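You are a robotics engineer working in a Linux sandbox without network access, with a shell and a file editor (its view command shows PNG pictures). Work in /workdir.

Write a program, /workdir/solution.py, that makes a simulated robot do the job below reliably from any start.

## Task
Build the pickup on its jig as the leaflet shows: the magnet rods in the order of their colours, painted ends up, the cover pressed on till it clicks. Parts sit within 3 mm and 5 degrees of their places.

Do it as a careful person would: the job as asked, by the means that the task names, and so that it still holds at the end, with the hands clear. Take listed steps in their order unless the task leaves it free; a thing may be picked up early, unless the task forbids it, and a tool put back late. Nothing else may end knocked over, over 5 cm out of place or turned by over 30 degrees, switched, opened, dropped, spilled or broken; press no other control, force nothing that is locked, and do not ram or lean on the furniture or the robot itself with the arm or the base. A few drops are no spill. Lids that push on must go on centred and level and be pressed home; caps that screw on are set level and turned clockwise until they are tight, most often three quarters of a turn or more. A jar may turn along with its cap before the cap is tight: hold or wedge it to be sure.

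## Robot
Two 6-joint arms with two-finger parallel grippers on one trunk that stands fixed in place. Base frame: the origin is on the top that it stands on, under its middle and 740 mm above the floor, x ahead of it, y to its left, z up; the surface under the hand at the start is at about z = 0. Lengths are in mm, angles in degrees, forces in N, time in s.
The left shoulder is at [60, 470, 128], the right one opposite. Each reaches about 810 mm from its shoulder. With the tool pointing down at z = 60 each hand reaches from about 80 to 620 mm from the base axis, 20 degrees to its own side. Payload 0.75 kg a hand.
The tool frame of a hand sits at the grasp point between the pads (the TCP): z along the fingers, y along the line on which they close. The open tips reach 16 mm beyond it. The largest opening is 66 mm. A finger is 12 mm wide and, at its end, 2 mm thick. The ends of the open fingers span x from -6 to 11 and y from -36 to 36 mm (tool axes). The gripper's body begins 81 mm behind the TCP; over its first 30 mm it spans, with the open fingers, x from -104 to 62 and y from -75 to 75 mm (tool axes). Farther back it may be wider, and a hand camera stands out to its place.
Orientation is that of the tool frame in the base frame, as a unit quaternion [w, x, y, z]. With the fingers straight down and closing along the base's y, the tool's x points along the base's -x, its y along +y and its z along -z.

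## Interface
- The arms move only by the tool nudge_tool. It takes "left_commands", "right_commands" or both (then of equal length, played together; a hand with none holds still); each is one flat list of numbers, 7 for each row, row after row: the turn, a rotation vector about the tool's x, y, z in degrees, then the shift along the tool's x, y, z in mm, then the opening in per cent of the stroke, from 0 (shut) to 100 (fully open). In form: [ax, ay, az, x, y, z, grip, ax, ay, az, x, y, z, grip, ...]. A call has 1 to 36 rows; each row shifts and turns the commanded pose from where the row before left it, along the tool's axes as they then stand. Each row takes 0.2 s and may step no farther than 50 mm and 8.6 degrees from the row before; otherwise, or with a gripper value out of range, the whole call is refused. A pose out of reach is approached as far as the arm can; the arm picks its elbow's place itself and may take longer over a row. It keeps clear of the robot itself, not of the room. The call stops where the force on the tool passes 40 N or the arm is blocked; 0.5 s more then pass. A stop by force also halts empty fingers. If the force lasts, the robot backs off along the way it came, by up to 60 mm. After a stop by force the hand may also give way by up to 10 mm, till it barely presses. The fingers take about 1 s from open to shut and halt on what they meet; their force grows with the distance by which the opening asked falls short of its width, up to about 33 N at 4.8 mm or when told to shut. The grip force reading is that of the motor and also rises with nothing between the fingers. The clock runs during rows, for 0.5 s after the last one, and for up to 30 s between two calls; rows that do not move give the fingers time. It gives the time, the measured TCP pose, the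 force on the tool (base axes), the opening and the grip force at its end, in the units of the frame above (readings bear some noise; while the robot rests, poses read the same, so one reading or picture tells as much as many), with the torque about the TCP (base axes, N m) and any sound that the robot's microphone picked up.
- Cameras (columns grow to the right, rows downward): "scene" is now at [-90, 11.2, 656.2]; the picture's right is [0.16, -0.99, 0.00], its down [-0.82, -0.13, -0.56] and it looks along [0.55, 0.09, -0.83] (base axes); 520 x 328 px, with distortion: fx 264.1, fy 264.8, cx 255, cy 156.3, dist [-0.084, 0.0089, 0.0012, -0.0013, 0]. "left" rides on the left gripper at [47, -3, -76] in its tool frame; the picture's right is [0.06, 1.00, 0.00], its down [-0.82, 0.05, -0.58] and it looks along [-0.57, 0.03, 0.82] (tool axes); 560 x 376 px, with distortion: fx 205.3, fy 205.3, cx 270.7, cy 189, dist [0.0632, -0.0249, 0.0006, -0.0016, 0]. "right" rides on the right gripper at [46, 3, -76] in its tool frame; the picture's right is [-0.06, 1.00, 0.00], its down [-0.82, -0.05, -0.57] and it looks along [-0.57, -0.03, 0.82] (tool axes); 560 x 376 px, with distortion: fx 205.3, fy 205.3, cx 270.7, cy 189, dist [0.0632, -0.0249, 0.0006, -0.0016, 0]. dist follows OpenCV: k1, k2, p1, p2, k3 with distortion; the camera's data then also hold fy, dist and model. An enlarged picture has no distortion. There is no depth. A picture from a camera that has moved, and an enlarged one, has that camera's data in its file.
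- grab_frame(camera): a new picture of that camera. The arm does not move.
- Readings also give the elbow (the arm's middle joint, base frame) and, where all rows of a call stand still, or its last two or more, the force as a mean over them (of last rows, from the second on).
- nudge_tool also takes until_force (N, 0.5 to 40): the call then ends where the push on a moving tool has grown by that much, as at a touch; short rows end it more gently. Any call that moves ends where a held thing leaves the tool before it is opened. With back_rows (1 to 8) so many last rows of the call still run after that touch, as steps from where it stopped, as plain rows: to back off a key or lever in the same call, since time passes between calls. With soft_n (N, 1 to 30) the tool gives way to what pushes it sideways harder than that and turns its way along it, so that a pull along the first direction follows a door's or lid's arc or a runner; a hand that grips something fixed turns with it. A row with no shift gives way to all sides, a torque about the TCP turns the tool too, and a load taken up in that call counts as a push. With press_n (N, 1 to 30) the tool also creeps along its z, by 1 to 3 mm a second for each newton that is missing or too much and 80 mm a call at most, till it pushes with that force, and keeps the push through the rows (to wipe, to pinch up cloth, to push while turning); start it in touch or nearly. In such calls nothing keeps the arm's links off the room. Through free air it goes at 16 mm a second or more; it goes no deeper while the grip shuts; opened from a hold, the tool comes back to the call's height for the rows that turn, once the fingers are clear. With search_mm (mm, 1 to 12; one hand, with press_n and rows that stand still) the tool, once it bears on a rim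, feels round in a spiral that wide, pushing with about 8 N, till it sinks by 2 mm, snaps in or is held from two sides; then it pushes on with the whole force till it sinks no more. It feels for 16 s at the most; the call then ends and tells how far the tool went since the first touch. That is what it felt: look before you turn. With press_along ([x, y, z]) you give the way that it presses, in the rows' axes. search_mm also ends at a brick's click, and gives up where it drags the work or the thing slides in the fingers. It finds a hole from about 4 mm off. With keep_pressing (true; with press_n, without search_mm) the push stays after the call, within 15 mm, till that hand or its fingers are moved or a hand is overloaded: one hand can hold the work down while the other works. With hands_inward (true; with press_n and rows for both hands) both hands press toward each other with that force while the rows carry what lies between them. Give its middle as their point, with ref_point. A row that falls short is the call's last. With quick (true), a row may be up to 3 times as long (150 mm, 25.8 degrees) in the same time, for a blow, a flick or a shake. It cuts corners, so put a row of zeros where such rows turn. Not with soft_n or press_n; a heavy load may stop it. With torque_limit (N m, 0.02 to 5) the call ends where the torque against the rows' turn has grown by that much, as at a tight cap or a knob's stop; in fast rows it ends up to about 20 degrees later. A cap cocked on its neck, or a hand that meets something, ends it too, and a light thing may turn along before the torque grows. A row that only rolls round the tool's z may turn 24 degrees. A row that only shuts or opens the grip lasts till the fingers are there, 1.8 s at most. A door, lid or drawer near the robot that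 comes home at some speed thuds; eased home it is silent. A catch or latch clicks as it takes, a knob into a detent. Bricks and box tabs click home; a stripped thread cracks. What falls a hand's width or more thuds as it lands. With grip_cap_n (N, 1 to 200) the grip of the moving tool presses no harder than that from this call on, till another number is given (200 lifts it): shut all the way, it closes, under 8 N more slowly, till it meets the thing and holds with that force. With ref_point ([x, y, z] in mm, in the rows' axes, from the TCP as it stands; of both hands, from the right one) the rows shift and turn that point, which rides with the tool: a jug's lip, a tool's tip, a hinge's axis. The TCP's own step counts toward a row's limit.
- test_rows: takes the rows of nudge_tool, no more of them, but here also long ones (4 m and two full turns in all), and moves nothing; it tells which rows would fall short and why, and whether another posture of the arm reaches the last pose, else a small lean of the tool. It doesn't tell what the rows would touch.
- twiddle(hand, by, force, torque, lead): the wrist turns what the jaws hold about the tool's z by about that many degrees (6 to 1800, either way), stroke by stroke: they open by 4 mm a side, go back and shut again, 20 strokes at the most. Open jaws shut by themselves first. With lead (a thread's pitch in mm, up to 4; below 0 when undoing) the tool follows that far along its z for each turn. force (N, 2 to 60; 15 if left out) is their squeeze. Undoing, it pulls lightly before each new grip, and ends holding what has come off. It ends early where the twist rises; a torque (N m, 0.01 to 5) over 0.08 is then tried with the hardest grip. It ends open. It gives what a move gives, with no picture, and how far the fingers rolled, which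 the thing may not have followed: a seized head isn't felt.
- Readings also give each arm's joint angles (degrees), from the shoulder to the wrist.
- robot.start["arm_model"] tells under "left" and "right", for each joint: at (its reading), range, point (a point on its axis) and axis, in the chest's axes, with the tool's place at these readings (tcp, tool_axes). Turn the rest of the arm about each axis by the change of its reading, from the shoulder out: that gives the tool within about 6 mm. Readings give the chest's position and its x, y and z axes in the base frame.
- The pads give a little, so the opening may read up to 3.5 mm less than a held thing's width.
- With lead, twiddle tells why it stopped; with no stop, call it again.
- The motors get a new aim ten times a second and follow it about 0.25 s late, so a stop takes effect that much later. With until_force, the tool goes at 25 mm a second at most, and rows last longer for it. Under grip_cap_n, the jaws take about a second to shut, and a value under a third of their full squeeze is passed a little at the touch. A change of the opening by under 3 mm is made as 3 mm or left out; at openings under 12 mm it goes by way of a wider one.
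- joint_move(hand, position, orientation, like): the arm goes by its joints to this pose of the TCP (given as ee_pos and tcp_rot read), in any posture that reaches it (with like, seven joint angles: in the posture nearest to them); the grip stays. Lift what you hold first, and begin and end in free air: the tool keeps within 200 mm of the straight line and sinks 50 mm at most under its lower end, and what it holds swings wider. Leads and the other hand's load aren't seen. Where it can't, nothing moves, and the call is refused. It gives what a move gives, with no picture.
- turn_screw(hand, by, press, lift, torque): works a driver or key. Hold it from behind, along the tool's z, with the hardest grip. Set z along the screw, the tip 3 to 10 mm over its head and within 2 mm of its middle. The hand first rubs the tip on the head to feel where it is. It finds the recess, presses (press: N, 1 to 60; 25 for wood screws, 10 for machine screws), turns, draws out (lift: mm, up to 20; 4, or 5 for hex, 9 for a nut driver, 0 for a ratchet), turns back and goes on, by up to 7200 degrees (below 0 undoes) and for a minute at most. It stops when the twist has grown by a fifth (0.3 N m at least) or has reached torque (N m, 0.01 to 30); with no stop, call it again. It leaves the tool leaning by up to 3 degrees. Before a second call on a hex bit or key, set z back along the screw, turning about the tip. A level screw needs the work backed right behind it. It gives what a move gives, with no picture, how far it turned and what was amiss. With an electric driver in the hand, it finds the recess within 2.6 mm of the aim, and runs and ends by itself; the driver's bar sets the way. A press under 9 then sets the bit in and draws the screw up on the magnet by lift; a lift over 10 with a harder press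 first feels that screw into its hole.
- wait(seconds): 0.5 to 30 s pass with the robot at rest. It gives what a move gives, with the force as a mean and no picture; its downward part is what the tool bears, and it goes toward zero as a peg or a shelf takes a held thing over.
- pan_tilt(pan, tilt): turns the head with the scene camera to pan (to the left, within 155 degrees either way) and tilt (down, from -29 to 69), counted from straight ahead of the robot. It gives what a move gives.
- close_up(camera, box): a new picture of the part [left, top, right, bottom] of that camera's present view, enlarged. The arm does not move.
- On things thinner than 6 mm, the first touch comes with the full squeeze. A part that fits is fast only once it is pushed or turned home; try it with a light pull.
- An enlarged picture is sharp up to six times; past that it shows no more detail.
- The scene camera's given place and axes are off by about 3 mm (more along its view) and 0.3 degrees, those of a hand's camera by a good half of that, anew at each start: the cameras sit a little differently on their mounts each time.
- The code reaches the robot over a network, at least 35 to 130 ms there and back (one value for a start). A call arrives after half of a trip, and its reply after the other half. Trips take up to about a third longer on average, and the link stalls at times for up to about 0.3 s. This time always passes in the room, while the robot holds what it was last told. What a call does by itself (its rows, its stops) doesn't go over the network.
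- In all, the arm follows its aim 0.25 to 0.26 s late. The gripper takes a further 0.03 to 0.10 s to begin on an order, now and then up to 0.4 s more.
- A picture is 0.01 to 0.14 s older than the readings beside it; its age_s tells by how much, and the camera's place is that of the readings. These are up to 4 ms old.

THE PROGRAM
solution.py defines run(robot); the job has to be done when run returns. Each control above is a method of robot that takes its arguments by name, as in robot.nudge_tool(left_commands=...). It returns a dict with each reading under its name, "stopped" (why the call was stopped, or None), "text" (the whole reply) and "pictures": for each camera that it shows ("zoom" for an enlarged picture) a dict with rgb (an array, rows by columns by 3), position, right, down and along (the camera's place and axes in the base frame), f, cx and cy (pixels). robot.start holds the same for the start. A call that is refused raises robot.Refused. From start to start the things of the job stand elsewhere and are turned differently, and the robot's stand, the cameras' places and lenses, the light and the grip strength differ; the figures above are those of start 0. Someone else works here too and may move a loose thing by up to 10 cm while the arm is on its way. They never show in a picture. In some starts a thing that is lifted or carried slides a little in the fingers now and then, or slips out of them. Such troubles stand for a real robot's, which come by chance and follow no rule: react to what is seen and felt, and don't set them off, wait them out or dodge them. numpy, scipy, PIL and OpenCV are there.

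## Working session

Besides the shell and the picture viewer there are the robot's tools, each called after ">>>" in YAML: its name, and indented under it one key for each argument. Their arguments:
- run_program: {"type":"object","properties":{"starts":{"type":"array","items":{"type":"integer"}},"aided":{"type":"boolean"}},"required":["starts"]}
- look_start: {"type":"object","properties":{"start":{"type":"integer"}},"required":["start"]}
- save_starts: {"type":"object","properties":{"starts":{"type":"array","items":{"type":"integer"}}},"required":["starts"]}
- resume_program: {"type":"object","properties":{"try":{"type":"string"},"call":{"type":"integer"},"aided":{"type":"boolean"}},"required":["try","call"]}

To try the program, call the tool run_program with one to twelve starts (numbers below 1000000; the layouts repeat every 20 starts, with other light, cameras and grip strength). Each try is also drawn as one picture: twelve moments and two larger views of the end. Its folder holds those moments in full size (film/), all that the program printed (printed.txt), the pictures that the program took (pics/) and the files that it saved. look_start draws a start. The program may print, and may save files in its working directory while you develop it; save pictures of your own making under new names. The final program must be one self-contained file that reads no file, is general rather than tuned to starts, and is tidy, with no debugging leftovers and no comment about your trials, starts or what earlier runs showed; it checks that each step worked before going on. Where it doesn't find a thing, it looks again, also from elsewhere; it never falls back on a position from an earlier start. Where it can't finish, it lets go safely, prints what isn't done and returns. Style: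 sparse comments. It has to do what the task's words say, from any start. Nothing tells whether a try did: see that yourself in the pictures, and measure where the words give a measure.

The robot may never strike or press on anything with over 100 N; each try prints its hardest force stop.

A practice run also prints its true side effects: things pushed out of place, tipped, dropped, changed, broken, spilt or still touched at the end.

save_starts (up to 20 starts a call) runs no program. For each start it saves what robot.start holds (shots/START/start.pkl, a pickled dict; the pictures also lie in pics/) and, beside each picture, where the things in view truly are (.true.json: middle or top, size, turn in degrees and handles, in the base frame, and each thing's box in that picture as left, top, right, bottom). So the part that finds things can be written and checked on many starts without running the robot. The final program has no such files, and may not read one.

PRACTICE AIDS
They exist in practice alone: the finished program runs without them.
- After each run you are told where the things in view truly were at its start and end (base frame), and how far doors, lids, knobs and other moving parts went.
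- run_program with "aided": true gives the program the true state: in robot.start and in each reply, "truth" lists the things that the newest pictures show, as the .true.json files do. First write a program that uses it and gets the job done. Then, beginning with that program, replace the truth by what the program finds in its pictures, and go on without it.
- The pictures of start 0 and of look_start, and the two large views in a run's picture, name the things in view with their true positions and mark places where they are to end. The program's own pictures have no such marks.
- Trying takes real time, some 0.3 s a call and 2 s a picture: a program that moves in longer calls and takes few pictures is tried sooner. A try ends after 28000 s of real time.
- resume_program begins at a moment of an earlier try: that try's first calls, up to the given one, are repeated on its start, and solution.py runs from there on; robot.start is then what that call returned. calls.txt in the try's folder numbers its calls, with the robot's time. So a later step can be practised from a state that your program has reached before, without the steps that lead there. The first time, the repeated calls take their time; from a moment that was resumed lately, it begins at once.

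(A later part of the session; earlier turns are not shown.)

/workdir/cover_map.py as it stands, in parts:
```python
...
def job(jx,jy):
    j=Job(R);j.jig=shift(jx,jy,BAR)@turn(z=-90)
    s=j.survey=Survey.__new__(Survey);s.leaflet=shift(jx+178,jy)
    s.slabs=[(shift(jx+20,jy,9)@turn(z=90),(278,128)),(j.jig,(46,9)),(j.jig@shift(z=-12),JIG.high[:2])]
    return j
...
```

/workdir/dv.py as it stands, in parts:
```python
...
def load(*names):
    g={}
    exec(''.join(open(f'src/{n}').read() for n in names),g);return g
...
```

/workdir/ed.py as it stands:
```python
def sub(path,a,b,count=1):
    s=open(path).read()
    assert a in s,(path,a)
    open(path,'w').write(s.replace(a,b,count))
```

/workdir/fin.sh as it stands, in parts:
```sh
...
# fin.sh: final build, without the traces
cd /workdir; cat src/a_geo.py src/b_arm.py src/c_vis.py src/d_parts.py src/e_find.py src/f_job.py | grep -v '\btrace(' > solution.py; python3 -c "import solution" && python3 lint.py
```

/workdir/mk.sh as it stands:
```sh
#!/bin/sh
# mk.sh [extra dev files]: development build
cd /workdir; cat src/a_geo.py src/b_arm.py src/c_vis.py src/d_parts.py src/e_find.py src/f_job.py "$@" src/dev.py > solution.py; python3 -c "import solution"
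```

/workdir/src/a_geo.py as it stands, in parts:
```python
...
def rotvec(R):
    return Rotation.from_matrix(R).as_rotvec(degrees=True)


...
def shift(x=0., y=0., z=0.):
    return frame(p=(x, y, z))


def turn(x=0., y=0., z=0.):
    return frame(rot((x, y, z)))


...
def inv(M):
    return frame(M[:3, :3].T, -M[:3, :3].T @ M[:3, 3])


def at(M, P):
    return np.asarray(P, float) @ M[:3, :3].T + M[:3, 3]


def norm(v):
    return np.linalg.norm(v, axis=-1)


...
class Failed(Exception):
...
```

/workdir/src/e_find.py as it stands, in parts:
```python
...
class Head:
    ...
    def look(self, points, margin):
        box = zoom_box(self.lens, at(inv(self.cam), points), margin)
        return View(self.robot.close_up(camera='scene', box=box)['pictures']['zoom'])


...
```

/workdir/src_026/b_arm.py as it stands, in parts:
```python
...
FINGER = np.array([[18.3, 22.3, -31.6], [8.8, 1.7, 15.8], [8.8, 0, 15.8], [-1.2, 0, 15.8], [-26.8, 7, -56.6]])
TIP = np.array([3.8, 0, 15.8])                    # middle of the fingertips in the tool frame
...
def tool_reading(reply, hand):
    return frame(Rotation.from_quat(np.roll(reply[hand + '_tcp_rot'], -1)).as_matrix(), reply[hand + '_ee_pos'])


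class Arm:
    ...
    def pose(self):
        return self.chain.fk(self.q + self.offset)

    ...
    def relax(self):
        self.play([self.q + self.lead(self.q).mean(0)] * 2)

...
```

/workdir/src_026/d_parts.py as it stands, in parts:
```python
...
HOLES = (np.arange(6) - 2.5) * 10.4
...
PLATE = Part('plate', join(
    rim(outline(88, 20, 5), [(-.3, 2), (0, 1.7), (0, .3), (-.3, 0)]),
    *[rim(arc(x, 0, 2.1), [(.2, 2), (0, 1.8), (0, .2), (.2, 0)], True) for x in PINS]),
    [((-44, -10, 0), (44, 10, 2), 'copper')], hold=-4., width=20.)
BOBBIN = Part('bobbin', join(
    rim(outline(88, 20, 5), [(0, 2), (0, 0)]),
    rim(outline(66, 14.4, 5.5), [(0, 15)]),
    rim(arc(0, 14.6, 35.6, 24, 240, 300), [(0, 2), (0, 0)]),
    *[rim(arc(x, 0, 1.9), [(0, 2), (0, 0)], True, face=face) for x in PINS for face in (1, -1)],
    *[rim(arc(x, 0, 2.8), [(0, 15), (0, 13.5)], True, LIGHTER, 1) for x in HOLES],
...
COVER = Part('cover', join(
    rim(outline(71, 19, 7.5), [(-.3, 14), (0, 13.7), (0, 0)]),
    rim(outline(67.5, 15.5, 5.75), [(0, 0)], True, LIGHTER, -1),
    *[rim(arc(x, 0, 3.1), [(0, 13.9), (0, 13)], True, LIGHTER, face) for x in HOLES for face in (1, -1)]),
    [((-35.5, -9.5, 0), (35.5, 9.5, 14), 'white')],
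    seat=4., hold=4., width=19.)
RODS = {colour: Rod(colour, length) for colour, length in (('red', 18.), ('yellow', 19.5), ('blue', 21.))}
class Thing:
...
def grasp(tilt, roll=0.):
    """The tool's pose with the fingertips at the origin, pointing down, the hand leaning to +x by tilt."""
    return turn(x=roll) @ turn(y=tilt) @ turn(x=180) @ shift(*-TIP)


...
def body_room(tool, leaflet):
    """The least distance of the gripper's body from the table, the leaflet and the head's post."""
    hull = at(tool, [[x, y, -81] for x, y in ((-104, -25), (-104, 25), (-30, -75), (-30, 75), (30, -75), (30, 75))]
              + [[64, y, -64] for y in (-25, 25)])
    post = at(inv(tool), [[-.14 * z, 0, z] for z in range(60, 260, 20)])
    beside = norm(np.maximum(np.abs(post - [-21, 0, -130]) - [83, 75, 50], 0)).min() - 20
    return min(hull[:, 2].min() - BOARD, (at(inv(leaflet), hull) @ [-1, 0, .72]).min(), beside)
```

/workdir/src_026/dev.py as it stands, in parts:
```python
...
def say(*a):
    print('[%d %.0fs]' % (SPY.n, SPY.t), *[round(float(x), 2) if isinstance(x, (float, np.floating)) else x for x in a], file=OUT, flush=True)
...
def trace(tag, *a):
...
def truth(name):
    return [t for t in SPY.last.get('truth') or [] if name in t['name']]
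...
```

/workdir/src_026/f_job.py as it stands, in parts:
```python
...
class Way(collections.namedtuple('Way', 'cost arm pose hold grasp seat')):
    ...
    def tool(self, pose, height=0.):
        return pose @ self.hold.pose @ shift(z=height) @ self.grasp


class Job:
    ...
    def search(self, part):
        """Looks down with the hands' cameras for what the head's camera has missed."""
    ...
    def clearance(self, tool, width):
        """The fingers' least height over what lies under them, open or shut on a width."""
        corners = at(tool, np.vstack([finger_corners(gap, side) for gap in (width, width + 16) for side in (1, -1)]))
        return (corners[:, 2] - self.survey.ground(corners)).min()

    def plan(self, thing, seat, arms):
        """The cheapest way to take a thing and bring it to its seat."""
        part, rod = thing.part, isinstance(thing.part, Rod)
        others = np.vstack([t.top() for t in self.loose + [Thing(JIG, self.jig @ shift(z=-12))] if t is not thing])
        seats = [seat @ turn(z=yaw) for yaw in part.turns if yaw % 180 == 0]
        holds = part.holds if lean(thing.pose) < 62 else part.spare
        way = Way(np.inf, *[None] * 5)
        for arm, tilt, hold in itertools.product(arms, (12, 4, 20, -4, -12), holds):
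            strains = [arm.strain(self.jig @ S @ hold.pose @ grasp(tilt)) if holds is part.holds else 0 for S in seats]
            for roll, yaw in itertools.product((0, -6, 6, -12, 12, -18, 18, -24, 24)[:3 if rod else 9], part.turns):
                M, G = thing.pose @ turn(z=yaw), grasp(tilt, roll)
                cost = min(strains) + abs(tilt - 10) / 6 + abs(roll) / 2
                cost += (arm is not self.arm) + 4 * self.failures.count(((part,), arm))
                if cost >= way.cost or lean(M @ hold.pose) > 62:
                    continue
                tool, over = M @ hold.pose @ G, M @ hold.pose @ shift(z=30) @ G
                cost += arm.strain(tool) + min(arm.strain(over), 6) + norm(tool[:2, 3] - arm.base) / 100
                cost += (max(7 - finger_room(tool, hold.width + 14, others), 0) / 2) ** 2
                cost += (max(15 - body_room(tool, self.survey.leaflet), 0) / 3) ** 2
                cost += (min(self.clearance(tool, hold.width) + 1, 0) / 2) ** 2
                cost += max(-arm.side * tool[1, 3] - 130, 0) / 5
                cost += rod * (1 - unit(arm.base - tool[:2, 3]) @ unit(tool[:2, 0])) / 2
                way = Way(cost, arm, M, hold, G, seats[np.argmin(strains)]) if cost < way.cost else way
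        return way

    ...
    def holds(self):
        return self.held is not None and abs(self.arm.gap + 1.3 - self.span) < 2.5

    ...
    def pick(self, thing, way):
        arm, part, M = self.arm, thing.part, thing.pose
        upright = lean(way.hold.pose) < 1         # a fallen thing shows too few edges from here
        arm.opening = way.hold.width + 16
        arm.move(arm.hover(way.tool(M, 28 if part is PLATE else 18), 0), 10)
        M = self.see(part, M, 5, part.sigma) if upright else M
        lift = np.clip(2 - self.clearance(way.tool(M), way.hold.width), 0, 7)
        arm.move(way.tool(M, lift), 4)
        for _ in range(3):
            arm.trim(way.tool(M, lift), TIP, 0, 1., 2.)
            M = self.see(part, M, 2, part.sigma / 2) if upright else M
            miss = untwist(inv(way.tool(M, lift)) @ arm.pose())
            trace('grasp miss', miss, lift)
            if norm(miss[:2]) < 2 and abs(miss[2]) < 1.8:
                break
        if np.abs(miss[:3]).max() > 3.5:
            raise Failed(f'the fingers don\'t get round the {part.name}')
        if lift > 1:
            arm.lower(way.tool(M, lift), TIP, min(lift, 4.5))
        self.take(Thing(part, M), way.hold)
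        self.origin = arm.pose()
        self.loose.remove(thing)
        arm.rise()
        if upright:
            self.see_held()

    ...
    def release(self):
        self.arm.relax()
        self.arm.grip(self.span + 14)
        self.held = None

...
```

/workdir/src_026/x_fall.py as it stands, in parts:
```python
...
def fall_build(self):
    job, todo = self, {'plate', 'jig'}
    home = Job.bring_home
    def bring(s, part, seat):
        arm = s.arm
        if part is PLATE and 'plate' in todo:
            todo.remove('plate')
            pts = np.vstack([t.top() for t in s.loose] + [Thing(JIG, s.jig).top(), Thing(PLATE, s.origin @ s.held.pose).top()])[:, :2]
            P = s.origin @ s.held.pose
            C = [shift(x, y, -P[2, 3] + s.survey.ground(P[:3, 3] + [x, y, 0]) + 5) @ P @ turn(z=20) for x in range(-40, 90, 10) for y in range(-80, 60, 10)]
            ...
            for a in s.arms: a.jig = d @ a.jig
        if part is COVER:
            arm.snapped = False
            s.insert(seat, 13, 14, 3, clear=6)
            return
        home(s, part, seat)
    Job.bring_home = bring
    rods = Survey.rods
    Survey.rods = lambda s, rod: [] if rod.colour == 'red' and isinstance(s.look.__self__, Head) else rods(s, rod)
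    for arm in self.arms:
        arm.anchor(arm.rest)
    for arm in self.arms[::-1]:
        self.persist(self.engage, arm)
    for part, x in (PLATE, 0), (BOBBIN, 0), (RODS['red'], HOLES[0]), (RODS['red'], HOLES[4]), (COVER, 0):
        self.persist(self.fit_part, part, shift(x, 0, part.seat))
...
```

View /workdir/pics/m.png

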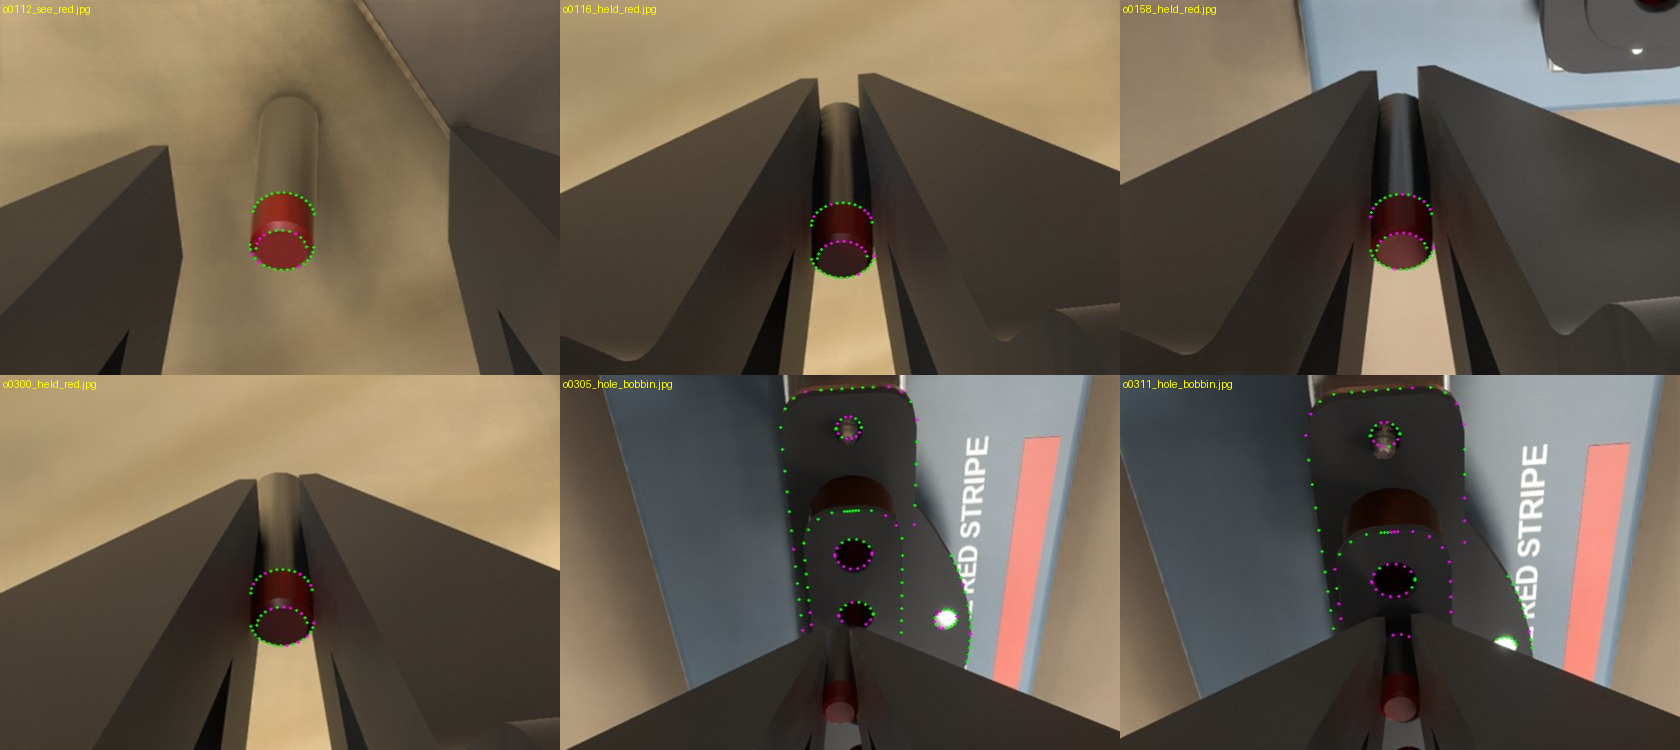

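```bash
cd /workdir && cat > prot.py <<'E'
from dv import *
G=load('a_geo.py','b_arm.py','c_vis.py','d_parts.py');globals().update({k:v for k,v in G.items() if not k.startswith('__')})
out=[]
for d in sorted(glob.glob(sys.argv[1]+'_start*')):
    L=pickle.load(open(d+'/log.pkl','rb'))
    for e in L:
        if e['kind']=='view' and e['name'].startswith('held') and 'rod' in e['part']:
            H=inv(e['tool'])@e['poses'][0];tips=at(inv(H),FINGER[[2,3]])
            out.append((tips[:,2].min(),d[5:],e['n'],e['part'],tips[:,[0,2]].round(1).tolist()))
for o in sorted(out)[:8]: print(round(o[0],1),*o[1:])
a=np.array([o[0] for o in out]);print(len(a),np.percentile(a,[1,5,50,95,99]))
E
python3 prot.py 'runs/02[56]'; python3 - <<'E'
import pickle,numpy as np
L=pickle.load(open('/workdir/runs/026_start4045/log.pkl','rb'))
for e in L:
    if e['kind']=='call' and 96<=e['n']<=114 and e['name']=='nudge_tool': print(e['n'],e['reply']['right_ee_pos'],e['reply']['right_contact_force'],e['reply']['right_finger_gap'])
E
```

```text
0.6 026_start4045 116 red rod [[5.4, 0.6], [-4.4, 2.7]]
0.7 026_start4045 158 red rod [[5.3, 0.7], [-4.5, 2.8]]
0.7 026_start4045 200 red rod [[5.3, 0.7], [-4.4, 2.8]]
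5.4 026_start9051 127 red rod [[4.8, 5.4], [-5.0, 7.2]]
5.7 025_start135 126 red rod [[4.1, 5.7], [-5.7, 7.6]]
5.9 025_start139 93 red rod [[4.2, 5.9], [-5.7, 7.7]]
6.0 026_start4045 300 red rod [[5.8, 6.0], [-4.0, 8.0]]
6.0 025_start155 96 red rod [[5.0, 6.0], [-4.8, 7.9]]
150 [ 0.73  6.08  8.33 10.33 10.65]
97 [256.2, -239.4, 27.8] [-1.0, -1.1, 8.9] 21.1
98 [256.6, -238.7, 27.6] [-4.2, -4.4, 8.1] 21.6
99 [256.7, -238.6, 27.6] [-0.1, 0.8, 8.0] 21.6
100 [256.7, -238.6, 27.7] [-1.1, 1.8, 10.2] 21.6
101 [256.8, -238.6, 27.6] [-2.5, -2.6, 13.5] 21.9
103 [256.9, -238.3, 27.7] [1.0, 0.2, 15.1] 21.6
104 [256.8, -238.4, 27.6] [0.3, 1.6, 17.3] 21.9
105 [256.8, -238.4, 27.7] [2.7, 5.3, 16.1] 21.9
106 [256.8, -238.5, 27.7] [-0.3, 2.1, 17.0] 22.1
108 [256.7, -238.5, 27.7] [-1.3, 2.7, 20.0] 22.1
109 [256.7, -238.5, 27.7] [0.9, 5.7, 17.2] 22.4
110 [256.7, -238.8, 27.8] [0.9, 3.2, 17.6] 22.7
111 [256.6, -239.1, 27.8] [-1.2, 1.6, 18.9] 22.7
113 [252.5, -248.0, 18.8] [-0.8, 2.9, 8.0] 3.8
114 [253.6, -247.2, 34.4] [-0.2, -0.3, 1.6] 3.8
```

```bash
cd /workdir && for s in 10062 5046; do awk -F'[][ ]' '$2>=33 && $2<=100' runs/026_start$s/say.txt | grep -E "PECK|held|grasp|PLAN|CHECK|base" | cut -c1-110; echo; done
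```

```text
[43 48s] grasp miss [-0.45  0.14  0.84 -0.38 -1.1   0.  ] 0.66
[47 54s] held plate [ 0.81 -0.05  0.59  0.44 -0.02 -0.02] 0.81
[50 63s] held plate [-0.29  0.16  0.7   0.08 -0.31 -0.17] 0.77
[50 63s] base jig [-0.23 -0.33  0.35 -0.24 -0.19  0.09] 0.8
[52 65s] held plate [ 0.05 -0.13  0.23  0.46  0.32  0.32] 0.74
[52 65s] base jig [-0.11  0.31 -0.1  -0.16 -0.03  0.06] 0.76
[58 72s] held plate [ 0.55  0.03 -0.06 -0.03  0.15  0.06] 0.75
[58 72s] base jig [ 0.06 -0.09  0.25 -0.2  -0.   -0.05] 0.73
[58 72s] PECK plate [ 0.05 -0.53 -1.97 -0.16  0.22  0.12]
[60 75s] held plate [-0.22 -0.02 -0.16  0.2  -0.36 -0.03] 0.75
[60 75s] base jig [-0.02 -0.02 -0.02 -0.1   0.09 -0.  ] 0.82
[60 75s] PECK plate [-0.57 -0.73 -2.12 -0.06 -0.21  0.01]
[62 76s] held plate [-0.33 -0.02  0.12  0.31  0.01 -0.03] 0.69
[62 76s] base jig [-0.23  0.11 -0.17  0.01 -0.2   0.03] 0.85
[64 80s] held plate [-0.02  0.   -0.04  0.08  0.09 -0.04] 0.8
[64 80s] base jig [ 0.14  0.07  0.21 -0.24 -0.01  0.02] 0.82
[64 80s] PECK plate [-1.05 -0.01 -2.18  0.42 -0.32 -0.16]
[66 83s] held plate [ 0.52  0.    0.8   0.17 -1.1  -0.1 ] 0.72
[66 83s] base jig [ 0.02  0.45  0.17 -0.05  0.07  0.06] 0.78
[66 83s] PECK plate [-1.23 -0.39 -1.42  0.39 -1.17 -0.22]
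[68 85s] held plate [-0.64 -0.07 -1.01  0.14  1.47  0.03] 0.81
[68 85s] base jig [ 0.22 -0.41 -0.27  0.08 -0.01 -0.12] 0.8
[72 90s] held plate [ 0.51  0.05  0.7  -0.22 -2.    0.01] 0.75
[72 90s] base jig [-0.26  0.2  -0.22  0.06  0.2  -0.01] 0.73
[72 90s] PECK plate [-0.27  0.61 -5.77  0.73 -0.4   0.12]
[77 97s] CHECK plate 0.93 0.85 0.97
[77 97s] PLAN bobbin [300.08 240.61   9.  ] 0.0 3.65 left [-0. 12.  0.]
[86 112s] grasp miss [-0.32 -0.67 -0.12 -0.03 -0.07 -0.71] 0.0
[90 119s] held bobbin [ 0.01  0.07  0.24 -0.04  0.55 -0.48] 0.64
[93 127s] held bobbin [-0.02  0.05  0.77  0.47 -1.82  0.17] 0.69
[93 127s] base jig [ 0.06  0.05  0.3   0.18 -0.23  0.02] 0.84
[95 129s] held bobbin [-0.12 -0.06 -3.78 -0.16 -0.19  0.21] 0.73
[95 129s] base jig [-0.3   0.08  0.   -0.28 -0.15  0.  ] 0.86
[99 135s] held bobbin [-0.04 -0.05 -0.8  -0.24  1.7  -0.04] 0.72
[99 135s] base jig [ 0.16  0.17  0.03 -0.07 -0.02  0.05] 0.83
[99 135s] PECK bobbin [-0.1  -0.5  -5.26 -0.08  1.69  0.14]

[34 30s] PLAN plate [232.28 211.19  18.  ] 0.0 3.69 left [-0. 12.  0.]
[42 45s] grasp miss [ 0.85  0.45  0.11 -0.01 -0.01 -0.4 ] 0.0
[46 51s] held plate [ 0.69 -0.02  0.99 -0.2  -1.18  0.06] 0.74
[49 59s] held plate [-0.05  0.21 -0.16  0.08  0.82 -0.2 ] 0.63
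[49 59s] base jig [-0.24  0.16  0.11 -0.04 -0.22  0.15] 0.71
[51 61s] held plate [ 0.74 -0.11  1.56  0.    0.19  0.02] 0.57
[51 61s] base jig [-0.55 -0.14  0.27 -0.18 -0.08  0.  ] 0.78
[57 68s] held plate [-0.39 -0.03 -1.07  0.22  0.69  0.36] 0.55
[57 68s] base jig [ 0.23 -0.06 -0.16 -0.14  0.02  0.07] 0.68
[57 68s] PECK plate [-0.35 -0.6  -1.91 -0.    0.41 -0.  ]
[59 71s] held plate [ 0.18 -0.02 -0.2  -0.04 -0.01 -0.  ] 0.69
[59 71s] base jig [ 0.01  0.14  0.04 -0.06  0.02 -0.04] 0.76
[59 71s] PECK plate [-0.32 -0.52 -2.25 -0.03  0.19 -0.15]
[61 73s] held plate [ 0.2   0.19  1.08  0.11 -0.01 -0.11] 0.69
[61 73s] base jig [ 0.09 -0.24  0.14  0.06 -0.08  0.07] 0.71
[67 80s] held plate [-0.75 -0.05 -0.06  0.24  1.09 -0.22] 0.6
[67 80s] base jig [-0.09  0.26 -0.27  0.    0.04  0.07] 0.77
[67 80s] PECK plate [-1.65 -0.15 -1.28  0.77  0.93 -0.34]
[69 82s] held plate [ 0.57  0.11  1.39 -0.21 -1.02 -0.16] 0.66
[69 82s] base jig [ 0.02 -0.24  0.08  0.1   0.11 -0.19] 0.7
[72 87s] held plate [ 0.24 -0.29 -1.08 -0.28  0.47  0.32] 0.66
[72 87s] base jig [-0.1   0.28  0.09 -0.39 -0.14  0.04] 0.74
[72 87s] PECK plate [ 0.14  0.46 -7.69 -0.13 -1.08  0.37]
[77 94s] CHECK plate 0.47 0.75 1.0
[77 94s] PLAN bobbin [369.56 108.74   9.  ] 0.0 5.49 left [-0. 12.  0.]
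[85 104s] grasp miss [ 0.03 -0.57 -0.42  0.35  0.32 -0.18] 0.0
[89 111s] held bobbin [-0.06 -0.02 -0.12  0.01 -0.61 -0.27] 0.61
[92 118s] held bobbin [-0.1   0.    0.62 -0.23  1.23 -0.13] 0.61
[92 118s] base jig [ 0.65 -0.24 -0.07 -0.19 -0.44  0.03] 0.69
[94 121s] held bobbin [-0.01 -0.04 -0.21 -0.2   0.04  0.18] 0.61
[94 121s] base jig [ 0.08  0.21  0.14 -0.21  0.02 -0.1 ] 0.7
[97 125s] held bobbin [-1.36 -0.15 -1.84 -0.16  1.22  0.28] 0.6
[97 125s] base jig [ 0.16  0.15  0.17 -0.19 -0.08 -0.06] 0.73
[97 125s] PECK bobbin [-0.82 -0.7  -6.96 -0.04  1.5   0.47]
```

```bash
cd /workdir && cat > e4.py <<'E'
from ed import sub
J='src/f_job.py'
sub(J,"cost += (min(self.clearance(tool, hold.width) + 1, 0) / 2) ** 2","cost += (min(self.clearance(tool, hold.width + 12 * rod) + 1, 0) / 2) ** 2")
sub(J,"""                break
        if np.abs(miss[:3]).max() > 3.5:""","""                break
            arm.relax()                           # a finger may be resting on something
        if np.abs(miss[:3]).max() > 3.5:""")
sub(J,"""        self.origin = arm.pose()
        self.loose.remove(thing)
""","""        trace('depth', at(inv(self.held.pose @ way.hold.pose), TIP)[2])
        if at(inv(self.held.pose @ way.hold.pose), TIP)[2] < -4:
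            self.release()
            raise Failed(f'the {part.name} sits too deep in the fingers')
        self.origin = arm.pose()
        self.loose.remove(thing)
""")
E
python3 e4.py && ./fin.sh && cat > depth.py <<'E'
from dv import *
G=load('a_geo.py','b_arm.py','c_vis.py','d_parts.py');globals().update({k:v for k,v in G.items() if not k.startswith('__')})
parts={p.name:p for p in (PLATE,BOBBIN,COVER,*RODS.values())};out={}
for d in sorted(glob.glob(sys.argv[1]+'_start*')):
    L=pickle.load(open(d+'/log.pkl','rb'));last=None
    for e in L:
        if e['kind']=='view' and e['name'].startswith('held') and last=='see':
            H=inv(e['tool'])@e['prior'];out.setdefault(e['part'],[]).append(at(inv(H@parts[e['part']].holds[0].pose),TIP)[2])
        if e['kind']=='view': last=e['name'].split('_')[0]
for k,v in out.items(): print(k,len(v),np.sort(v)[:4],np.sort(v)[-3:])
E
python3 depth.py 'runs/02[456]'
```

```text
plate 31 [-0.97 -0.75 -0.74 -0.74] [5.63 6.14 6.34]
bobbin 32 [-1.41 -0.71 -0.67 -0.58] [0.67 0.91 1.23]
red rod 56 [-5.82 -1.23 -0.64 -0.56] [1.46 1.53 3.25]
cover 27 [-1.43 -0.95 -0.55 -0.49] [1.04 1.06 1.18]
yellow rod 48 [-0.82 -0.67 -0.52 -0.5 ] [1.07 1.5  1.74]
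blue rod 48 [-1.02 -0.96 -0.89 -0.87] [1.11 1.12 1.12]
```

```bash
cd /workdir && sed -i 's/TIP)\[2\] < -4:/TIP)[2] < -3.5:/' src/f_job.py && python3 - <<'E'
import glob,numpy as np,re
for d in sorted(glob.glob('runs/01[78]_start*')+glob.glob('runs/02[56]_start*')):
    cur=None;seqs=[]
    for l in open(d+'/say.txt'):
        if '] gap' in l: cur=[];seqs.append(cur)
        m=re.search(r'\] held (\w+)[^\[]*\[([^\]]*)\]',l)
        if m and cur is not None: cur.append((m[1],np.array([float(x) for x in m[2].split()]),l.split()[0][1:]))
        if 'not in the hand' in l or 'thud' in l: print(d[5:],l.strip()[:100])
    for s in seqs:
        if not s: continue
        a=np.array([x[1] for x in s]);rod=s[0][0] in('red','yellow','blue')
        if (rod and (len(s)>1 or np.linalg.norm(a[0,:3])>1.2)) or (not rod and a[:,2].min()<-2.2 and a[:,2].sum()<-1.8):
            print(d[5:],s[0][0],s[0][2],a[:,[0,2]].round(1).tolist() if rod else a[:,2].round(1).tolist())
E
```

```text
017_start105 red 109 [[-1.2, -0.0]]
017_start105 yellow 181 [[-1.9, 0.3]]
017_start105 blue 266 [[-1.2, 0.3]]
017_start114 red 112 [[1.0, -0.7]]
018_start129 bobbin 74 [-1.5, -3.6, -0.3, -0.2]
018_start130 red 90 [[-1.3, 0.0]]
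025_start133 red 100 [[-2.2, 0.0]]
025_start135 red 101 [[-2.1, -0.0]]
025_start138 yellow 153 [[-0.5, -0.1], [0.5, -1.0]]
026_start10062 bobbin 90 [0.2, 0.8, -3.8, -0.8]
026_start10062 red 141 [[-1.8, 0.2]]
026_start10062 blue 250 [[-1.2, 0.3]]
026_start1042 blue 251 [[-0.5, 0.0], [0.2, -0.4]]
026_start2043 yellow 158 [[-0.2, -0.3], [0.3, -0.6]]
026_start4045 bobbin 74 [-3.0, 0.2, -0.0, -0.7]
026_start4045 red 116 [[-0.8, 0.0], [0.1, -0.1], [-0.0, -0.0]]
026_start8050 red 103 [[-1.2, 0.4]]
026_start8050 yellow 201 [[-1.2, 0.3]]
```

```bash
cd /workdir && for p in "025_start138 150 168" "026_start2043 155 172" "026_start1042 248 264"; do set -- $p; awk -F'[][ ]' -v a=$2 -v b=$3 '$2>=a && $2<=b' runs/$1/say.txt | cut -c1-110; ls runs/$1 | grep -E "held_(yel|blu)" | tr '\n' ' '; echo; done
```

```text
[150 226s] gap 3.7
[153 230s] foot 1.2 18.62 1.18
[153 230s] held yellow rod [-0.52  0.01 -0.13 -0.01  1.19 -0.  ] 0.75
[156 236s] base jig [ 0.33 -0.08 -0.54  0.28 -0.08  0.1 ] 0.86
[159 238s] foot 0.2 21.42 3.04
[159 238s] held yellow rod [ 0.47 -0.04 -1.05  0.01  0.2   0.  ] 0.7
[159 238s] hole bobbin [ 0.15  0.34  0.23 -0.07  0.1   0.08] 0.76
[159 238s] trim [ 0.9  -0.09] 1.0 0.02
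[160 240s] trim [ 0.81 -1.43] 2.95 0.14
[161 241s] trim [ 0.81 -1.13] 2.9 0.14
[162 242s] trim [1.27 2.05] 2.54 0.15
[165 245s] hole bobbin [ 0.14 -0.01 -0.51 -0.2   0.42 -0.49] 0.82
[165 245s] PECK yellow rod [ 0.8  -0.04 -6.98  0.83 -1.08  0.74]
o0153_held_yellow.jpg o0159_held_yellow.jpg o0184_held_yellow.jpg o0213_held_blue.jpg o0241_held_blue.jpg 
[155 238s] gap 3.7
[158 242s] foot 0.6 89.18 1.15
[158 242s] held yellow rod [-0.17  0.08 -0.26 -0.01  0.58 -0.  ] 0.43
[161 247s] base jig [ 0.48 -0.44 -0.17  0.2  -0.35 -0.11] 0.88
[164 249s] foot 0.2 19.89 1.16
[164 249s] held yellow rod [ 0.27 -0.01 -0.55 -0.    0.18 -0.  ] 0.68
[164 249s] hole bobbin [-0.13 -0.36 -0.02  0.05  0.12 -0.13] 0.64
[164 249s] trim [-0.28  1.14] 4.42 0.23
[165 250s] trim [-0.16  1.77] 4.51 0.22
[166 251s] trim [ 0.32 -0.17] 4.58 0.16
[168 254s] hole bobbin [ 0.21 -0.2  -0.15 -0.09  0.43  0.01] 0.68
[168 254s] PECK yellow rod [ 0.62 -0.13 -5.72 -0.21 -0.61  0.08]
o0158_held_yellow.jpg o0164_held_yellow.jpg o0185_held_yellow.jpg o0213_held_blue.jpg o0237_held_blue.jpg 
[248 378s] gap 3.8
[251 382s] foot 0.8 80.33 0.78
[251 382s] held blue rod [-0.51 -0.05  0.02  0.    0.79  0.  ] 0.8
[254 386s] base jig [-0.3  -0.16 -0.04  0.26 -0.04 -0.01] 0.83
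[257 388s] foot 0.2 35.43 2.21
[257 388s] held blue rod [ 0.24 -0.02 -0.45  0.    0.18  0.  ] 0.75
[257 388s] hole bobbin [ 0.9   0.16  0.88 -0.19  0.35 -0.34] 0.72
[257 388s] trim [-0.87 -0.56] 1.19 0.31
[258 390s] trim [-0.74 -0.74] 3.32 0.22
[259 390s] trim [0.11 0.65] 3.52 0.29
[260 391s] trim [0.11 0.55] 3.5 0.3
[262 394s] hole bobbin [-0.04 -0.18 -0.24  0.28  0.1  -0.49] 0.61
[262 394s] PECK blue rod [ 0.49 -0.39 -3.88 -0.43 -0.6   0.69]
o0163_held_yellow.jpg o0195_held_yellow.jpg o0224_held_blue.jpg o0251_held_blue.jpg o0257_held_blue.jpg 
```

```bash
cd /workdir && cp src/x_fall.py src/x_fall2.py && python3 - <<'E'
from ed import sub
p='src/x_fall2.py'
sub(p,"[] if rod.colour == 'red' and isinstance(s.look.__self__, Head) else","[] if rod.colour == 'blue' or rod.colour == 'red' and isinstance(s.look.__self__, Head) else")
sub(p,"(COVER, 0):","(COVER, 0), (RODS['blue'], HOLES[2]):")
sub(p,"job, todo = self, {'plate', 'jig'}","job, todo = self, set()")
E
./mk.sh src/x_fall2.py
```

```text
(no output)
```

>>> run_program:
  starts: [19,7,5,14]
  aided: true

```text
start 19: the program ran to its end; ended at 456 s after 609 calls; force stops 0; side effects: none; picture: runs/027_start19/film.png
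truly, at the start (base frame, mm): copper base plate middle [130.0, 160.0, 19.0], turned -90.0 degrees; wound bobbin middle [261.0, 46.0, 17.0], turned -89.0 degrees; short magnet rod middle [241.0, -127.0, 18.0], turned 51.0 degrees; medium magnet rod middle [155.0, 96.0, 19.0], turned 36.0 degrees; long magnet rod middle [200.0, -130.0, 20.0], turned -90.0 degrees; white pickup cover middle [256.0, -63.0, 16.0], turned 66.0 degrees; pickup leaflet middle [454.0, 27.0, 133.0], turned -88.0 degrees; pickup jig middle [175.0, -10.0, 26.0], turned -90.0 degrees; brown parts board middle [195.0, -10.0, 9.0], turned -90.0 degrees
truly, at the end (base frame, mm): copper base plate middle [175.0, -9.0, 36.0], turned -90.0 degrees; wound bobbin middle [170.0, -9.0, 45.0], turned -90.0 degrees; short magnet rod middle [175.0, 17.0, 46.0], turned 16.0 degrees; medium magnet rod middle [155.0, 96.0, 19.0], turned 36.0 degrees; long magnet rod middle [140.0, -226.0, 20.0], turned -90.0 degrees; long magnet rod middle [200.0, -130.0, 20.0], turned -90.0 degrees; medium magnet rod middle [73.0, -279.0, 19.0], turned 6.0 degrees; white pickup cover middle [175.0, -9.0, 47.0], turned 90.0 degrees; pickup leaflet middle [454.0, 27.0, 133.0], turned -88.0 degrees; brown parts board middle [195.0, -10.0, 9.0], turned -90.0 degrees; pickup jig middle [175.0, -10.0, 26.0], turned -90.0 degrees
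Could not finish: no blue rod is to be seen
Not fitted: yellow rod, yellow rod, blue rod, blue rod

start 7: the program ran to its end; ended at 477 s after 625 calls; force stops 0; side effects: none; picture: runs/027_start7/film.png
truly, at the start (base frame, mm): copper base plate middle [130.0, 210.0, 19.0], turned -90.0 degrees; wound bobbin middle [315.0, 6.0, 17.0], turned -61.0 degrees; long magnet rod middle [200.0, -80.0, 20.0], turned -90.0 degrees; white pickup cover middle [332.0, 258.0, 14.0], turned -106.0 degrees; pickup leaflet middle [460.0, 40.0, 133.0], turned -90.0 degrees
truly, at the end (base frame, mm): copper base plate middle [175.0, 39.0, 36.0], turned -90.0 degrees; wound bobbin middle [170.0, 39.0, 45.0], turned -90.0 degrees; medium magnet rod middle [113.0, 23.0, 19.0], turned -95.0 degrees; long magnet rod middle [140.0, -176.0, 20.0], turned -90.0 degrees; long magnet rod middle [200.0, -80.0, 20.0], turned -90.0 degrees; medium magnet rod middle [138.0, -203.0, 19.0], turned 99.0 degrees; white pickup cover middle [175.0, 39.0, 47.0], turned 90.0 degrees; pickup leaflet middle [463.0, 40.0, 133.0], turned -91.0 degrees; pickup jig middle [175.0, 40.0, 26.0], turned -90.0 degrees; brown parts board middle [195.0, 40.0, 9.0], turned -90.0 degrees
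Could not finish: no blue rod is to be seen
Not fitted: yellow rod, yellow rod, blue rod, blue rod

start 5: the program ran to its end; ended at 455 s after 624 calls; force stops 0; side effects: none; picture: runs/027_start5/film.png
truly, at the start (base frame, mm): copper base plate middle [130.0, 210.0, 19.0], turned -90.0 degrees; wound bobbin middle [202.0, 204.0, 17.0], turned -130.0 degrees; short magnet rod middle [271.0, 82.0, 18.0], turned 147.0 degrees; medium magnet rod middle [283.0, -225.0, 19.0], turned -37.0 degrees; long magnet rod middle [200.0, -80.0, 20.0], turned -90.0 degrees; short magnet rod middle [255.0, -253.0, 9.0], turned 140.0 degrees; white pickup cover middle [285.0, 255.0, 16.0], turned 132.0 degrees; pickup leaflet middle [450.0, 97.0, 133.0], turned -88.0 degrees; brown parts board middle [195.0, 40.0, 9.0], turned -90.0 degrees; pickup jig middle [175.0, 40.0, 26.0], turned -90.0 degrees
truly, at the end (base frame, mm): copper base plate middle [175.0, 39.0, 36.0], turned -90.0 degrees; wound bobbin middle [170.0, 39.0, 45.0], turned -90.0 degrees; short magnet rod middle [175.0, 65.0, 46.0], turned 77.0 degrees; medium magnet rod middle [283.0, -225.0, 19.0], turned -37.0 degrees; long magnet rod middle [140.0, -176.0, 20.0], turned -90.0 degrees; long magnet rod middle [200.0, -80.0, 20.0], turned -90.0 degrees; medium magnet rod middle [165.0, -158.0, 19.0], turned -143.0 degrees; white pickup cover middle [175.0, 39.0, 47.0], turned 90.0 degrees; pickup leaflet middle [450.0, 97.0, 133.0], turned -88.0 degrees; pickup jig middle [175.0, 40.0, 26.0], turned -90.0 degrees; brown parts board middle [195.0, 40.0, 9.0], turned -90.0 degrees
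Could not finish: no blue rod is to be seen
Not fitted: yellow rod, yellow rod, blue rod, blue rod

start 14: the program ran to its end; ended at 454 s after 575 calls; force stops 0; side effects: none; picture: runs/027_start14/film.png
truly, at the start (base frame, mm): copper base plate middle [130.0, 210.0, 19.0], turned -90.0 degrees; wound bobbin middle [270.0, 179.0, 17.0], turned -50.0 degrees; short magnet rod middle [227.0, -44.0, 18.0], turned -29.0 degrees; medium magnet rod middle [283.0, -193.0, 19.0], turned -109.0 degrees; short magnet rod middle [335.0, -245.0, 9.0], turned 108.0 degrees; white pickup cover middle [281.0, -12.0, 16.0], turned -14.0 degrees; pickup leaflet middle [463.0, 70.0, 133.0], turned -89.0 degrees; brown parts board middle [195.0, 40.0, 9.0], turned -90.0 degrees; pickup jig middle [175.0, 40.0, 26.0], turned -90.0 degrees
truly, at the end (base frame, mm): copper base plate middle [175.0, 41.0, 36.0], turned -90.0 degrees; wound bobbin middle [170.0, 41.0, 45.0], turned -90.0 degrees; short magnet rod middle [175.0, 25.0, 46.0], turned 11.0 degrees; medium magnet rod middle [283.0, -193.0, 19.0], turned -109.0 degrees; long magnet rod middle [140.0, -176.0, 20.0], turned -90.0 degrees; long magnet rod middle [200.0, -80.0, 20.0], turned -90.0 degrees; short magnet rod middle [175.0, 67.0, 46.0], turned -139.0 degrees; medium magnet rod middle [23.0, -183.0, 10.0], turned -26.0 degrees; white pickup cover middle [175.0, 41.0, 47.0], turned -89.0 degrees; pickup leaflet middle [463.0, 70.0, 133.0], turned -89.0 degrees; pickup jig middle [175.0, 40.0, 26.0], turned -90.0 degrees; brown parts board middle [195.0, 40.0, 9.0], turned -90.0 degrees
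Could not finish: no blue rod is to be seen
Not fitted: yellow rod, yellow rod, blue rod, blue rod
```

```bash
cd /workdir && python3 rep.py runs/027 | cut -c1-420; cat > leaf.py <<'E'
from dv import *
G=load('a_geo.py','b_arm.py','c_vis.py','d_parts.py');globals().update({k:v for k,v in G.items() if not k.startswith('__')})
L=pickle.load(open(sys.argv[1]+'/log.pkl','rb'));last=None;leaf=shift(364,40)
for e in L:
    if e['kind']!='call': continue
    r=e['reply']
    for t in r.get('truth') or []:
        if 'leaflet' in t['name'] and (t['centre'],t['yaw'])!=last: last=(t['centre'],t['yaw']);print(e['n'],e['name'],'LEAF',last)
    if e['name'] in('nudge_tool','joint_move'):
        for h in 'left','right':
            T=tool_reading(r,h);b=body_room(T,leaf)
            if b<30 and h in str(e['args']): print(e['n'],h,T[:3,3],round(b,1),r[h+'_contact_force'])
E
python3 leaf.py runs/027_start7; grep -E "cover|FALLEN|REPLAN" runs/027_start7/say.txt | cut -c1-130 | head -24
```

```text
027_start14  pl:. bo:. <96 SEARCH red rod [228.7 -42.6 9. ] [ 336.5> re:. re:. co:.P <198 SEARCH blue rod> <209 SEARCH blue rod> <220 SEARCH blue rod> <232 SEARCH blue rod> <243 SEARCH blue rod> <254 SEARCH blue rod> [254 no blue rod is to be seen] <278 SEARCH blue rod> <289 SEARCH blue rod> <300 SEARCH blue rod> <312 SEARCH blue rod> <323 SEARCH blue rod> <334 SEARCH blue rod> [334 no blue rod is to be seen] <358 SE
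Not fitted: yellow rod, yellow rod, blue rod, blue rod
027_start19  pl:. bo:. <96 SEARCH red rod [ 243.6 -135. 9. ]> re:. <135 SEARCH red rod> <146 SEARCH red rod> <157 SEARCH red rod [98.7 -6.1 9. ]> re:. co:.P <232 SEARCH blue rod> <243 SEARCH blue rod> <254 SEARCH blue rod> <266 SEARCH blue rod> <277 SEARCH blue rod> <288 SEARCH blue rod> [288 no blue rod is to be seen] <312 SEARCH blue rod> <323 SEARCH blue rod> <334 SEARCH blue rod> <346 SEARCH blue rod> <357 SEARCH
Not fitted: yellow rod, yellow rod, blue rod, blue rod
027_start5  pl:. bo:. <96 SEARCH red rod [267.9 81.1 9. ]> re:. <138 SEARCH red rod> <149 SEARCH red rod> <160 SEARCH red rod> <172 SEARCH red rod [ 251.4 -248.8 0. ]> re:. co:.P <247 SEARCH blue rod> <258 SEARCH blue rod> <269 SEARCH blue rod> <281 SEARCH blue rod> <292 SEARCH blue rod> <303 SEARCH blue rod> [303 no blue rod is to be seen] <327 SEARCH blue rod> <338 SEARCH blue rod> <349 SEARCH blue rod> <361 SEARCH
Not fitted: yellow rod, yellow rod, blue rod, blue rod
027_start7  pl:. bo:. <97 SEARCH red rod [279.9 176. 9. ]> re:. <134 SEARCH red rod> <145 SEARCH red rod> <156 SEARCH red rod [87.2 10.2 9. ]> re:.. co: <199 FALLEN [334.5 255.5 12.6] 23:0.63 24:0.6> <199 REPLAN 22.9 12.8 [11.9 19.9 2.1]>.P <248 SEARCH blue rod> <259 SEARCH blue rod> <270 SEARCH blue rod> <282 SEARCH blue rod> <293 SEARCH blue rod> <304 SEARCH blue rod> [304 no blue rod is to be seen] <328 SEARCH blu
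Not fitted: yellow rod, yellow rod, blue rod, blue rod
       [48 50s] held plate [ 0.09 -0.05  2.35  0.08  0.5   0.  ] 0.81
1 joint_move LEAF ([460.0, 40.0, 133.0], -90.0)
157 left [ 90.7  13.  104.6] 28.2 [-0.1, 1.4, -0.9]
158 left [90.2 12.4 84.6] 25.0 [-0.8, 0.9, -1.6]
160 left [87.5 14.7 54. ] 18.1 [0.4, 4.7, -1.9]
162 left [87.2 13.  37.2] 16.3 [-0.6, -4.1, -1.6]
163 left [87.1 13.  37.2] 16.2 [-0.2, -2.1, -0.3]
164 left [88.1 13.  37.1] 16.6 [0.3, -3.5, -1.1]
166 left [88.1 13.1 37.1] 16.6 [-1.1, -4.0, -0.6]
167 left [88.  12.2 55. ] 18.7 [-0.8, -5.4, -0.3]
168 left [ 88.4  12.3 103. ] 25.9 [-0.5, -2.7, -1.4]
194 left [348.5 250.6  88.4] 23.6 [5.1, -2.9, -0.8]
203 left [341.6 255.8  46.9] 17.8 [-0.8, 0.5, 0.3]
205 nudge_tool LEAF ([462.0, 40.0, 133.0], -91.0)
205 left [336.4 256.3  34.1] 12.9 [-4.0, 2.9, 0.3]
207 nudge_tool LEAF ([463.0, 40.0, 133.0], -91.0)
207 left [335.3 256.9  31.2] 10.5 [-4.7, 2.2, 0.4]
208 left [335.5 256.6  31.2] 10.2 [-1.5, 1.5, 1.5]
209 left [336.5 255.8  49.4] 22.9 [3.5, -3.7, -0.1]
[16 4s] survey cover [ 2.76  1.52 -3.22  0.   -0.    0.22] 0.42
[17 4s] survey cover [  1.76   2.46  -0.12  21.58  10.91 -10.46] 0.84
[187 196s] PLAN cover [329.86 254.36   9.  ] 0.0 3.79 left [-0. 12.  0.]
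[191 208s] see cover [ -6.93   6.56 -10.52  -0.56  -0.22  -0.34] 0.47
[199 218s] fallen cover [ -1.62   1.52  -2.86 -21.95  -6.51  -1.5 ] 0.63
[199 218s] fallen cover [ -1.62   1.52  -2.86 -21.95  -6.51  -1.5 ] 0.63
[199 218s] FALLEN [334.49 255.5   12.59] 23:0.63 24:0.61 24:0.60 23:0.59 23:0.54 62:0.18
[199 218s] REPLAN 22.89 12.78 [11.88 19.93  2.09]
[204 234s] see cover [-0.9  -0.03 -0.97 -0.4   0.1   0.24] 0.8
[206 236s] see cover [ 0.38 -0.03  0.14  0.01  0.03 -0.07] 0.74
[211 244s] held cover [ 0.57 -0.28  0.75 -1.74  0.    0.53] 0.45
[215 255s] held cover [-0.74  0.13 -0.86 -0.92  1.49 -0.28] 0.54
[218 258s] held cover [ 0.13 -0.24  0.02 -0.57 -0.38  0.28] 0.65
[223 265s] held cover [-0.21 -0.28  0.1  -0.43  1.27  0.38] 0.75
[223 265s] PECK cover [  0.59   0.02 -10.98  -1.19  -0.33   0.27]
[228 272s] check cover [0.71 0.09 1.84 0.04 0.16 0.22] 0.81
[228 272s] CHECK cover 2.09 0.81 0.81
```

```bash
cd /workdir && cat > leaf2.py <<'E'
from cover_map import *
import re
L=pickle.load(open('runs/027_start7/log.pkl','rb'))
M=[e for e in L if e['kind']=='view' and e['name']=='see_cover'][-1]['poses'][0]
cases=[(175,40,COVER,M,shift(364,40))]
for d in sorted(glob.glob('runs/00[45]_start*'),key=lambda d:int(d.split('start')[1]))[:20]:
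    T=json.load(open(d+'/truth.json'));J=[t for t in T if 'jig' in t['name']][0]['centre'];l=[t for t in T if 'leaflet' in t['name']][0]
    leaf=shift(*l['centre'][:2])@turn(z=l['yaw']+90)@shift(-96)
    for t in T:
        p={'wound':BOBBIN,'white':COVER,'short':RODS['red']}.get(t['name'].split()[0])
        if p and at(inv(leaf),t['centre'])[0]>-55 and t['tilt']<3: cases.append((J[0],J[1],p,shift(*t['centre'][:2],t['foot_top_z'][0])@turn(z=t['yaw']),leaf))
br=G['body_room']
def f(a):
    k,extra=a;jx,jy,p,M,leaf=cases[k];G['body_room']=lambda t,l:br(t,l)-extra
    j=job(jx,jy);j.survey.leaflet=leaf;t=Thing(p,M);j.loose=[t];w=j.plan(t,shift(0,0,p.seat),j.arms)
    return '%5.1f %s %s room %.0f'%(w.cost,w.arm.hand[0],rotvec((w.grasp@turn(x=180))[:3,:3]).round()[:2],br(w.tool(w.pose),leaf))
if __name__=='__main__':
    out=Pool(2).map(f,[(k,e) for k in range(len(cases)) for e in(0,7)])
    for k,c in enumerate(cases): print(c[2].name,c[3][:2,3].round(),'|',out[2*k],'|',out[2*k+1])
E
OMP_NUM_THREADS=1 OPENBLAS_NUM_THREADS=1 python3 leaf2.py
```

```text
cover [332. 256.] |  13.8 l [18. 12.] room 19 |  14.8 l [18. 12.] room 19
cover [413. 196.] |   6.0 l [-0. 12.] room 67 |   6.0 l [-0. 12.] room 67
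red rod [406. 137.] |   6.2 l [-0. 12.] room 60 |   6.2 l [-0. 12.] room 60
bobbin [315.   6.] |   6.6 l [-0. 12.] room 60 |   6.6 l [-0. 12.] room 60
cover [407.  92.] |   6.5 l [-0. 12.] room 46 |   6.5 l [-0. 12.] room 46
red rod [385.  18.] |   7.0 l [-0. 12.] room 35 |   7.0 l [-0. 12.] room 35
red rod [ 335. -245.] |   5.2 r [-0. 12.] room 22 |   5.2 r [-0. 12.] room 22
red rod [410.  59.] |   6.7 l [-0. 12.] room 73 |   6.7 l [-0. 12.] room 73
cover [322. 256.] |   4.7 l [-0. 12.] room 49 |   4.7 l [-0. 12.] room 49
```

```bash
cd /workdir && python3 - <<'E'
from dv import *
G=load('a_geo.py','b_arm.py','c_vis.py','d_parts.py');globals().update({k:v for k,v in G.items() if not k.startswith('__')})
L=pickle.load(open('runs/027_start7/log.pkl','rb'));leaf=shift(364,40)
H=[[x, y, -81] for x, y in ((-104, -25), (-104, 25), (-30, -75), (-30, 75), (30, -75), (30, 75))]+[[64, y, -64] for y in (-25, 25)]+[[x,y,-81] for x in(-104,62) for y in(-75,75)]
for e in L:
    if e['kind']=='view' and e['n'] in(204,206):
        T=e['tool'];print(e['n'],T[:3].round(2));P=at(T,H);print(np.c_[H,P,at(inv(leaf),P)@[-1,0,.72]].round())
E
ls runs/027_start7/film | head -20
```

```text
204 [[ -0.33  -0.94  -0.09 343.16]
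 [ -0.92   0.29   0.26 254.35]
 [ -0.22   0.17  -0.96  43.26]]
[[-104.  -25.  -81.  408.  321.  140.   57.]
 [-104.   25.  -81.  361.  336.  148.  110.]
 [ -30.  -75.  -81.  431.  239.  115.   16.]
 [ -30.   75.  -81.  289.  283.  140.  176.]
 [  30.  -75.  -81.  411.  183.  102.   26.]
 [  30.   75.  -81.  270.  227.  127.  185.]
 [  64.  -25.  -64.  351.  171.   86.   75.]
 [  64.   25.  -64.  304.  186.   95.  128.]
 [-104.  -75.  -81.  455.  307.  132.    4.]
 [-104.   75.  -81.  314.  351.  157.  163.]
 [  62.  -75.  -81.  401.  154.   95.   32.]
 [  62.   75.  -81.  259.  198.  120.  191.]]
206 [[ -0.33  -0.94  -0.09 337.85]
 [ -0.92   0.29   0.27 254.9 ]
 [ -0.23   0.17  -0.96  30.47]]
[[-104.  -25.  -81.  403.  321.  128.   53.]
 [-104.   25.  -81.  356.  335.  136.  106.]
 [ -30.  -75.  -81.  426.  238.  102.   12.]
 [ -30.   75.  -81.  285.  282.  128.  171.]
 [  30.  -75.  -81.  406.  183.   88.   21.]
 [  30.   75.  -81.  265.  227.  114.  181.]
 [  64.  -25.  -64.  346.  171.   73.   70.]
 [  64.   25.  -64.  299.  186.   81.  123.]
 [-104.  -75.  -81.  450.  306.  119.   -1.]
 [-104.   75.  -81.  309.  350.  145.  159.]
 [  62.  -75.  -81.  395.  154.   81.   27.]
 [  62.   75.  -81.  254.  198.  107.  187.]]
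00_0s.png
01_23s.png
02_48s.png
03_79s.png
04_104s.png
05_134s.png
06_173s.png
07_217s.png
08_270s.png
09_344s.png
10_401s.png
11_477s.png
```

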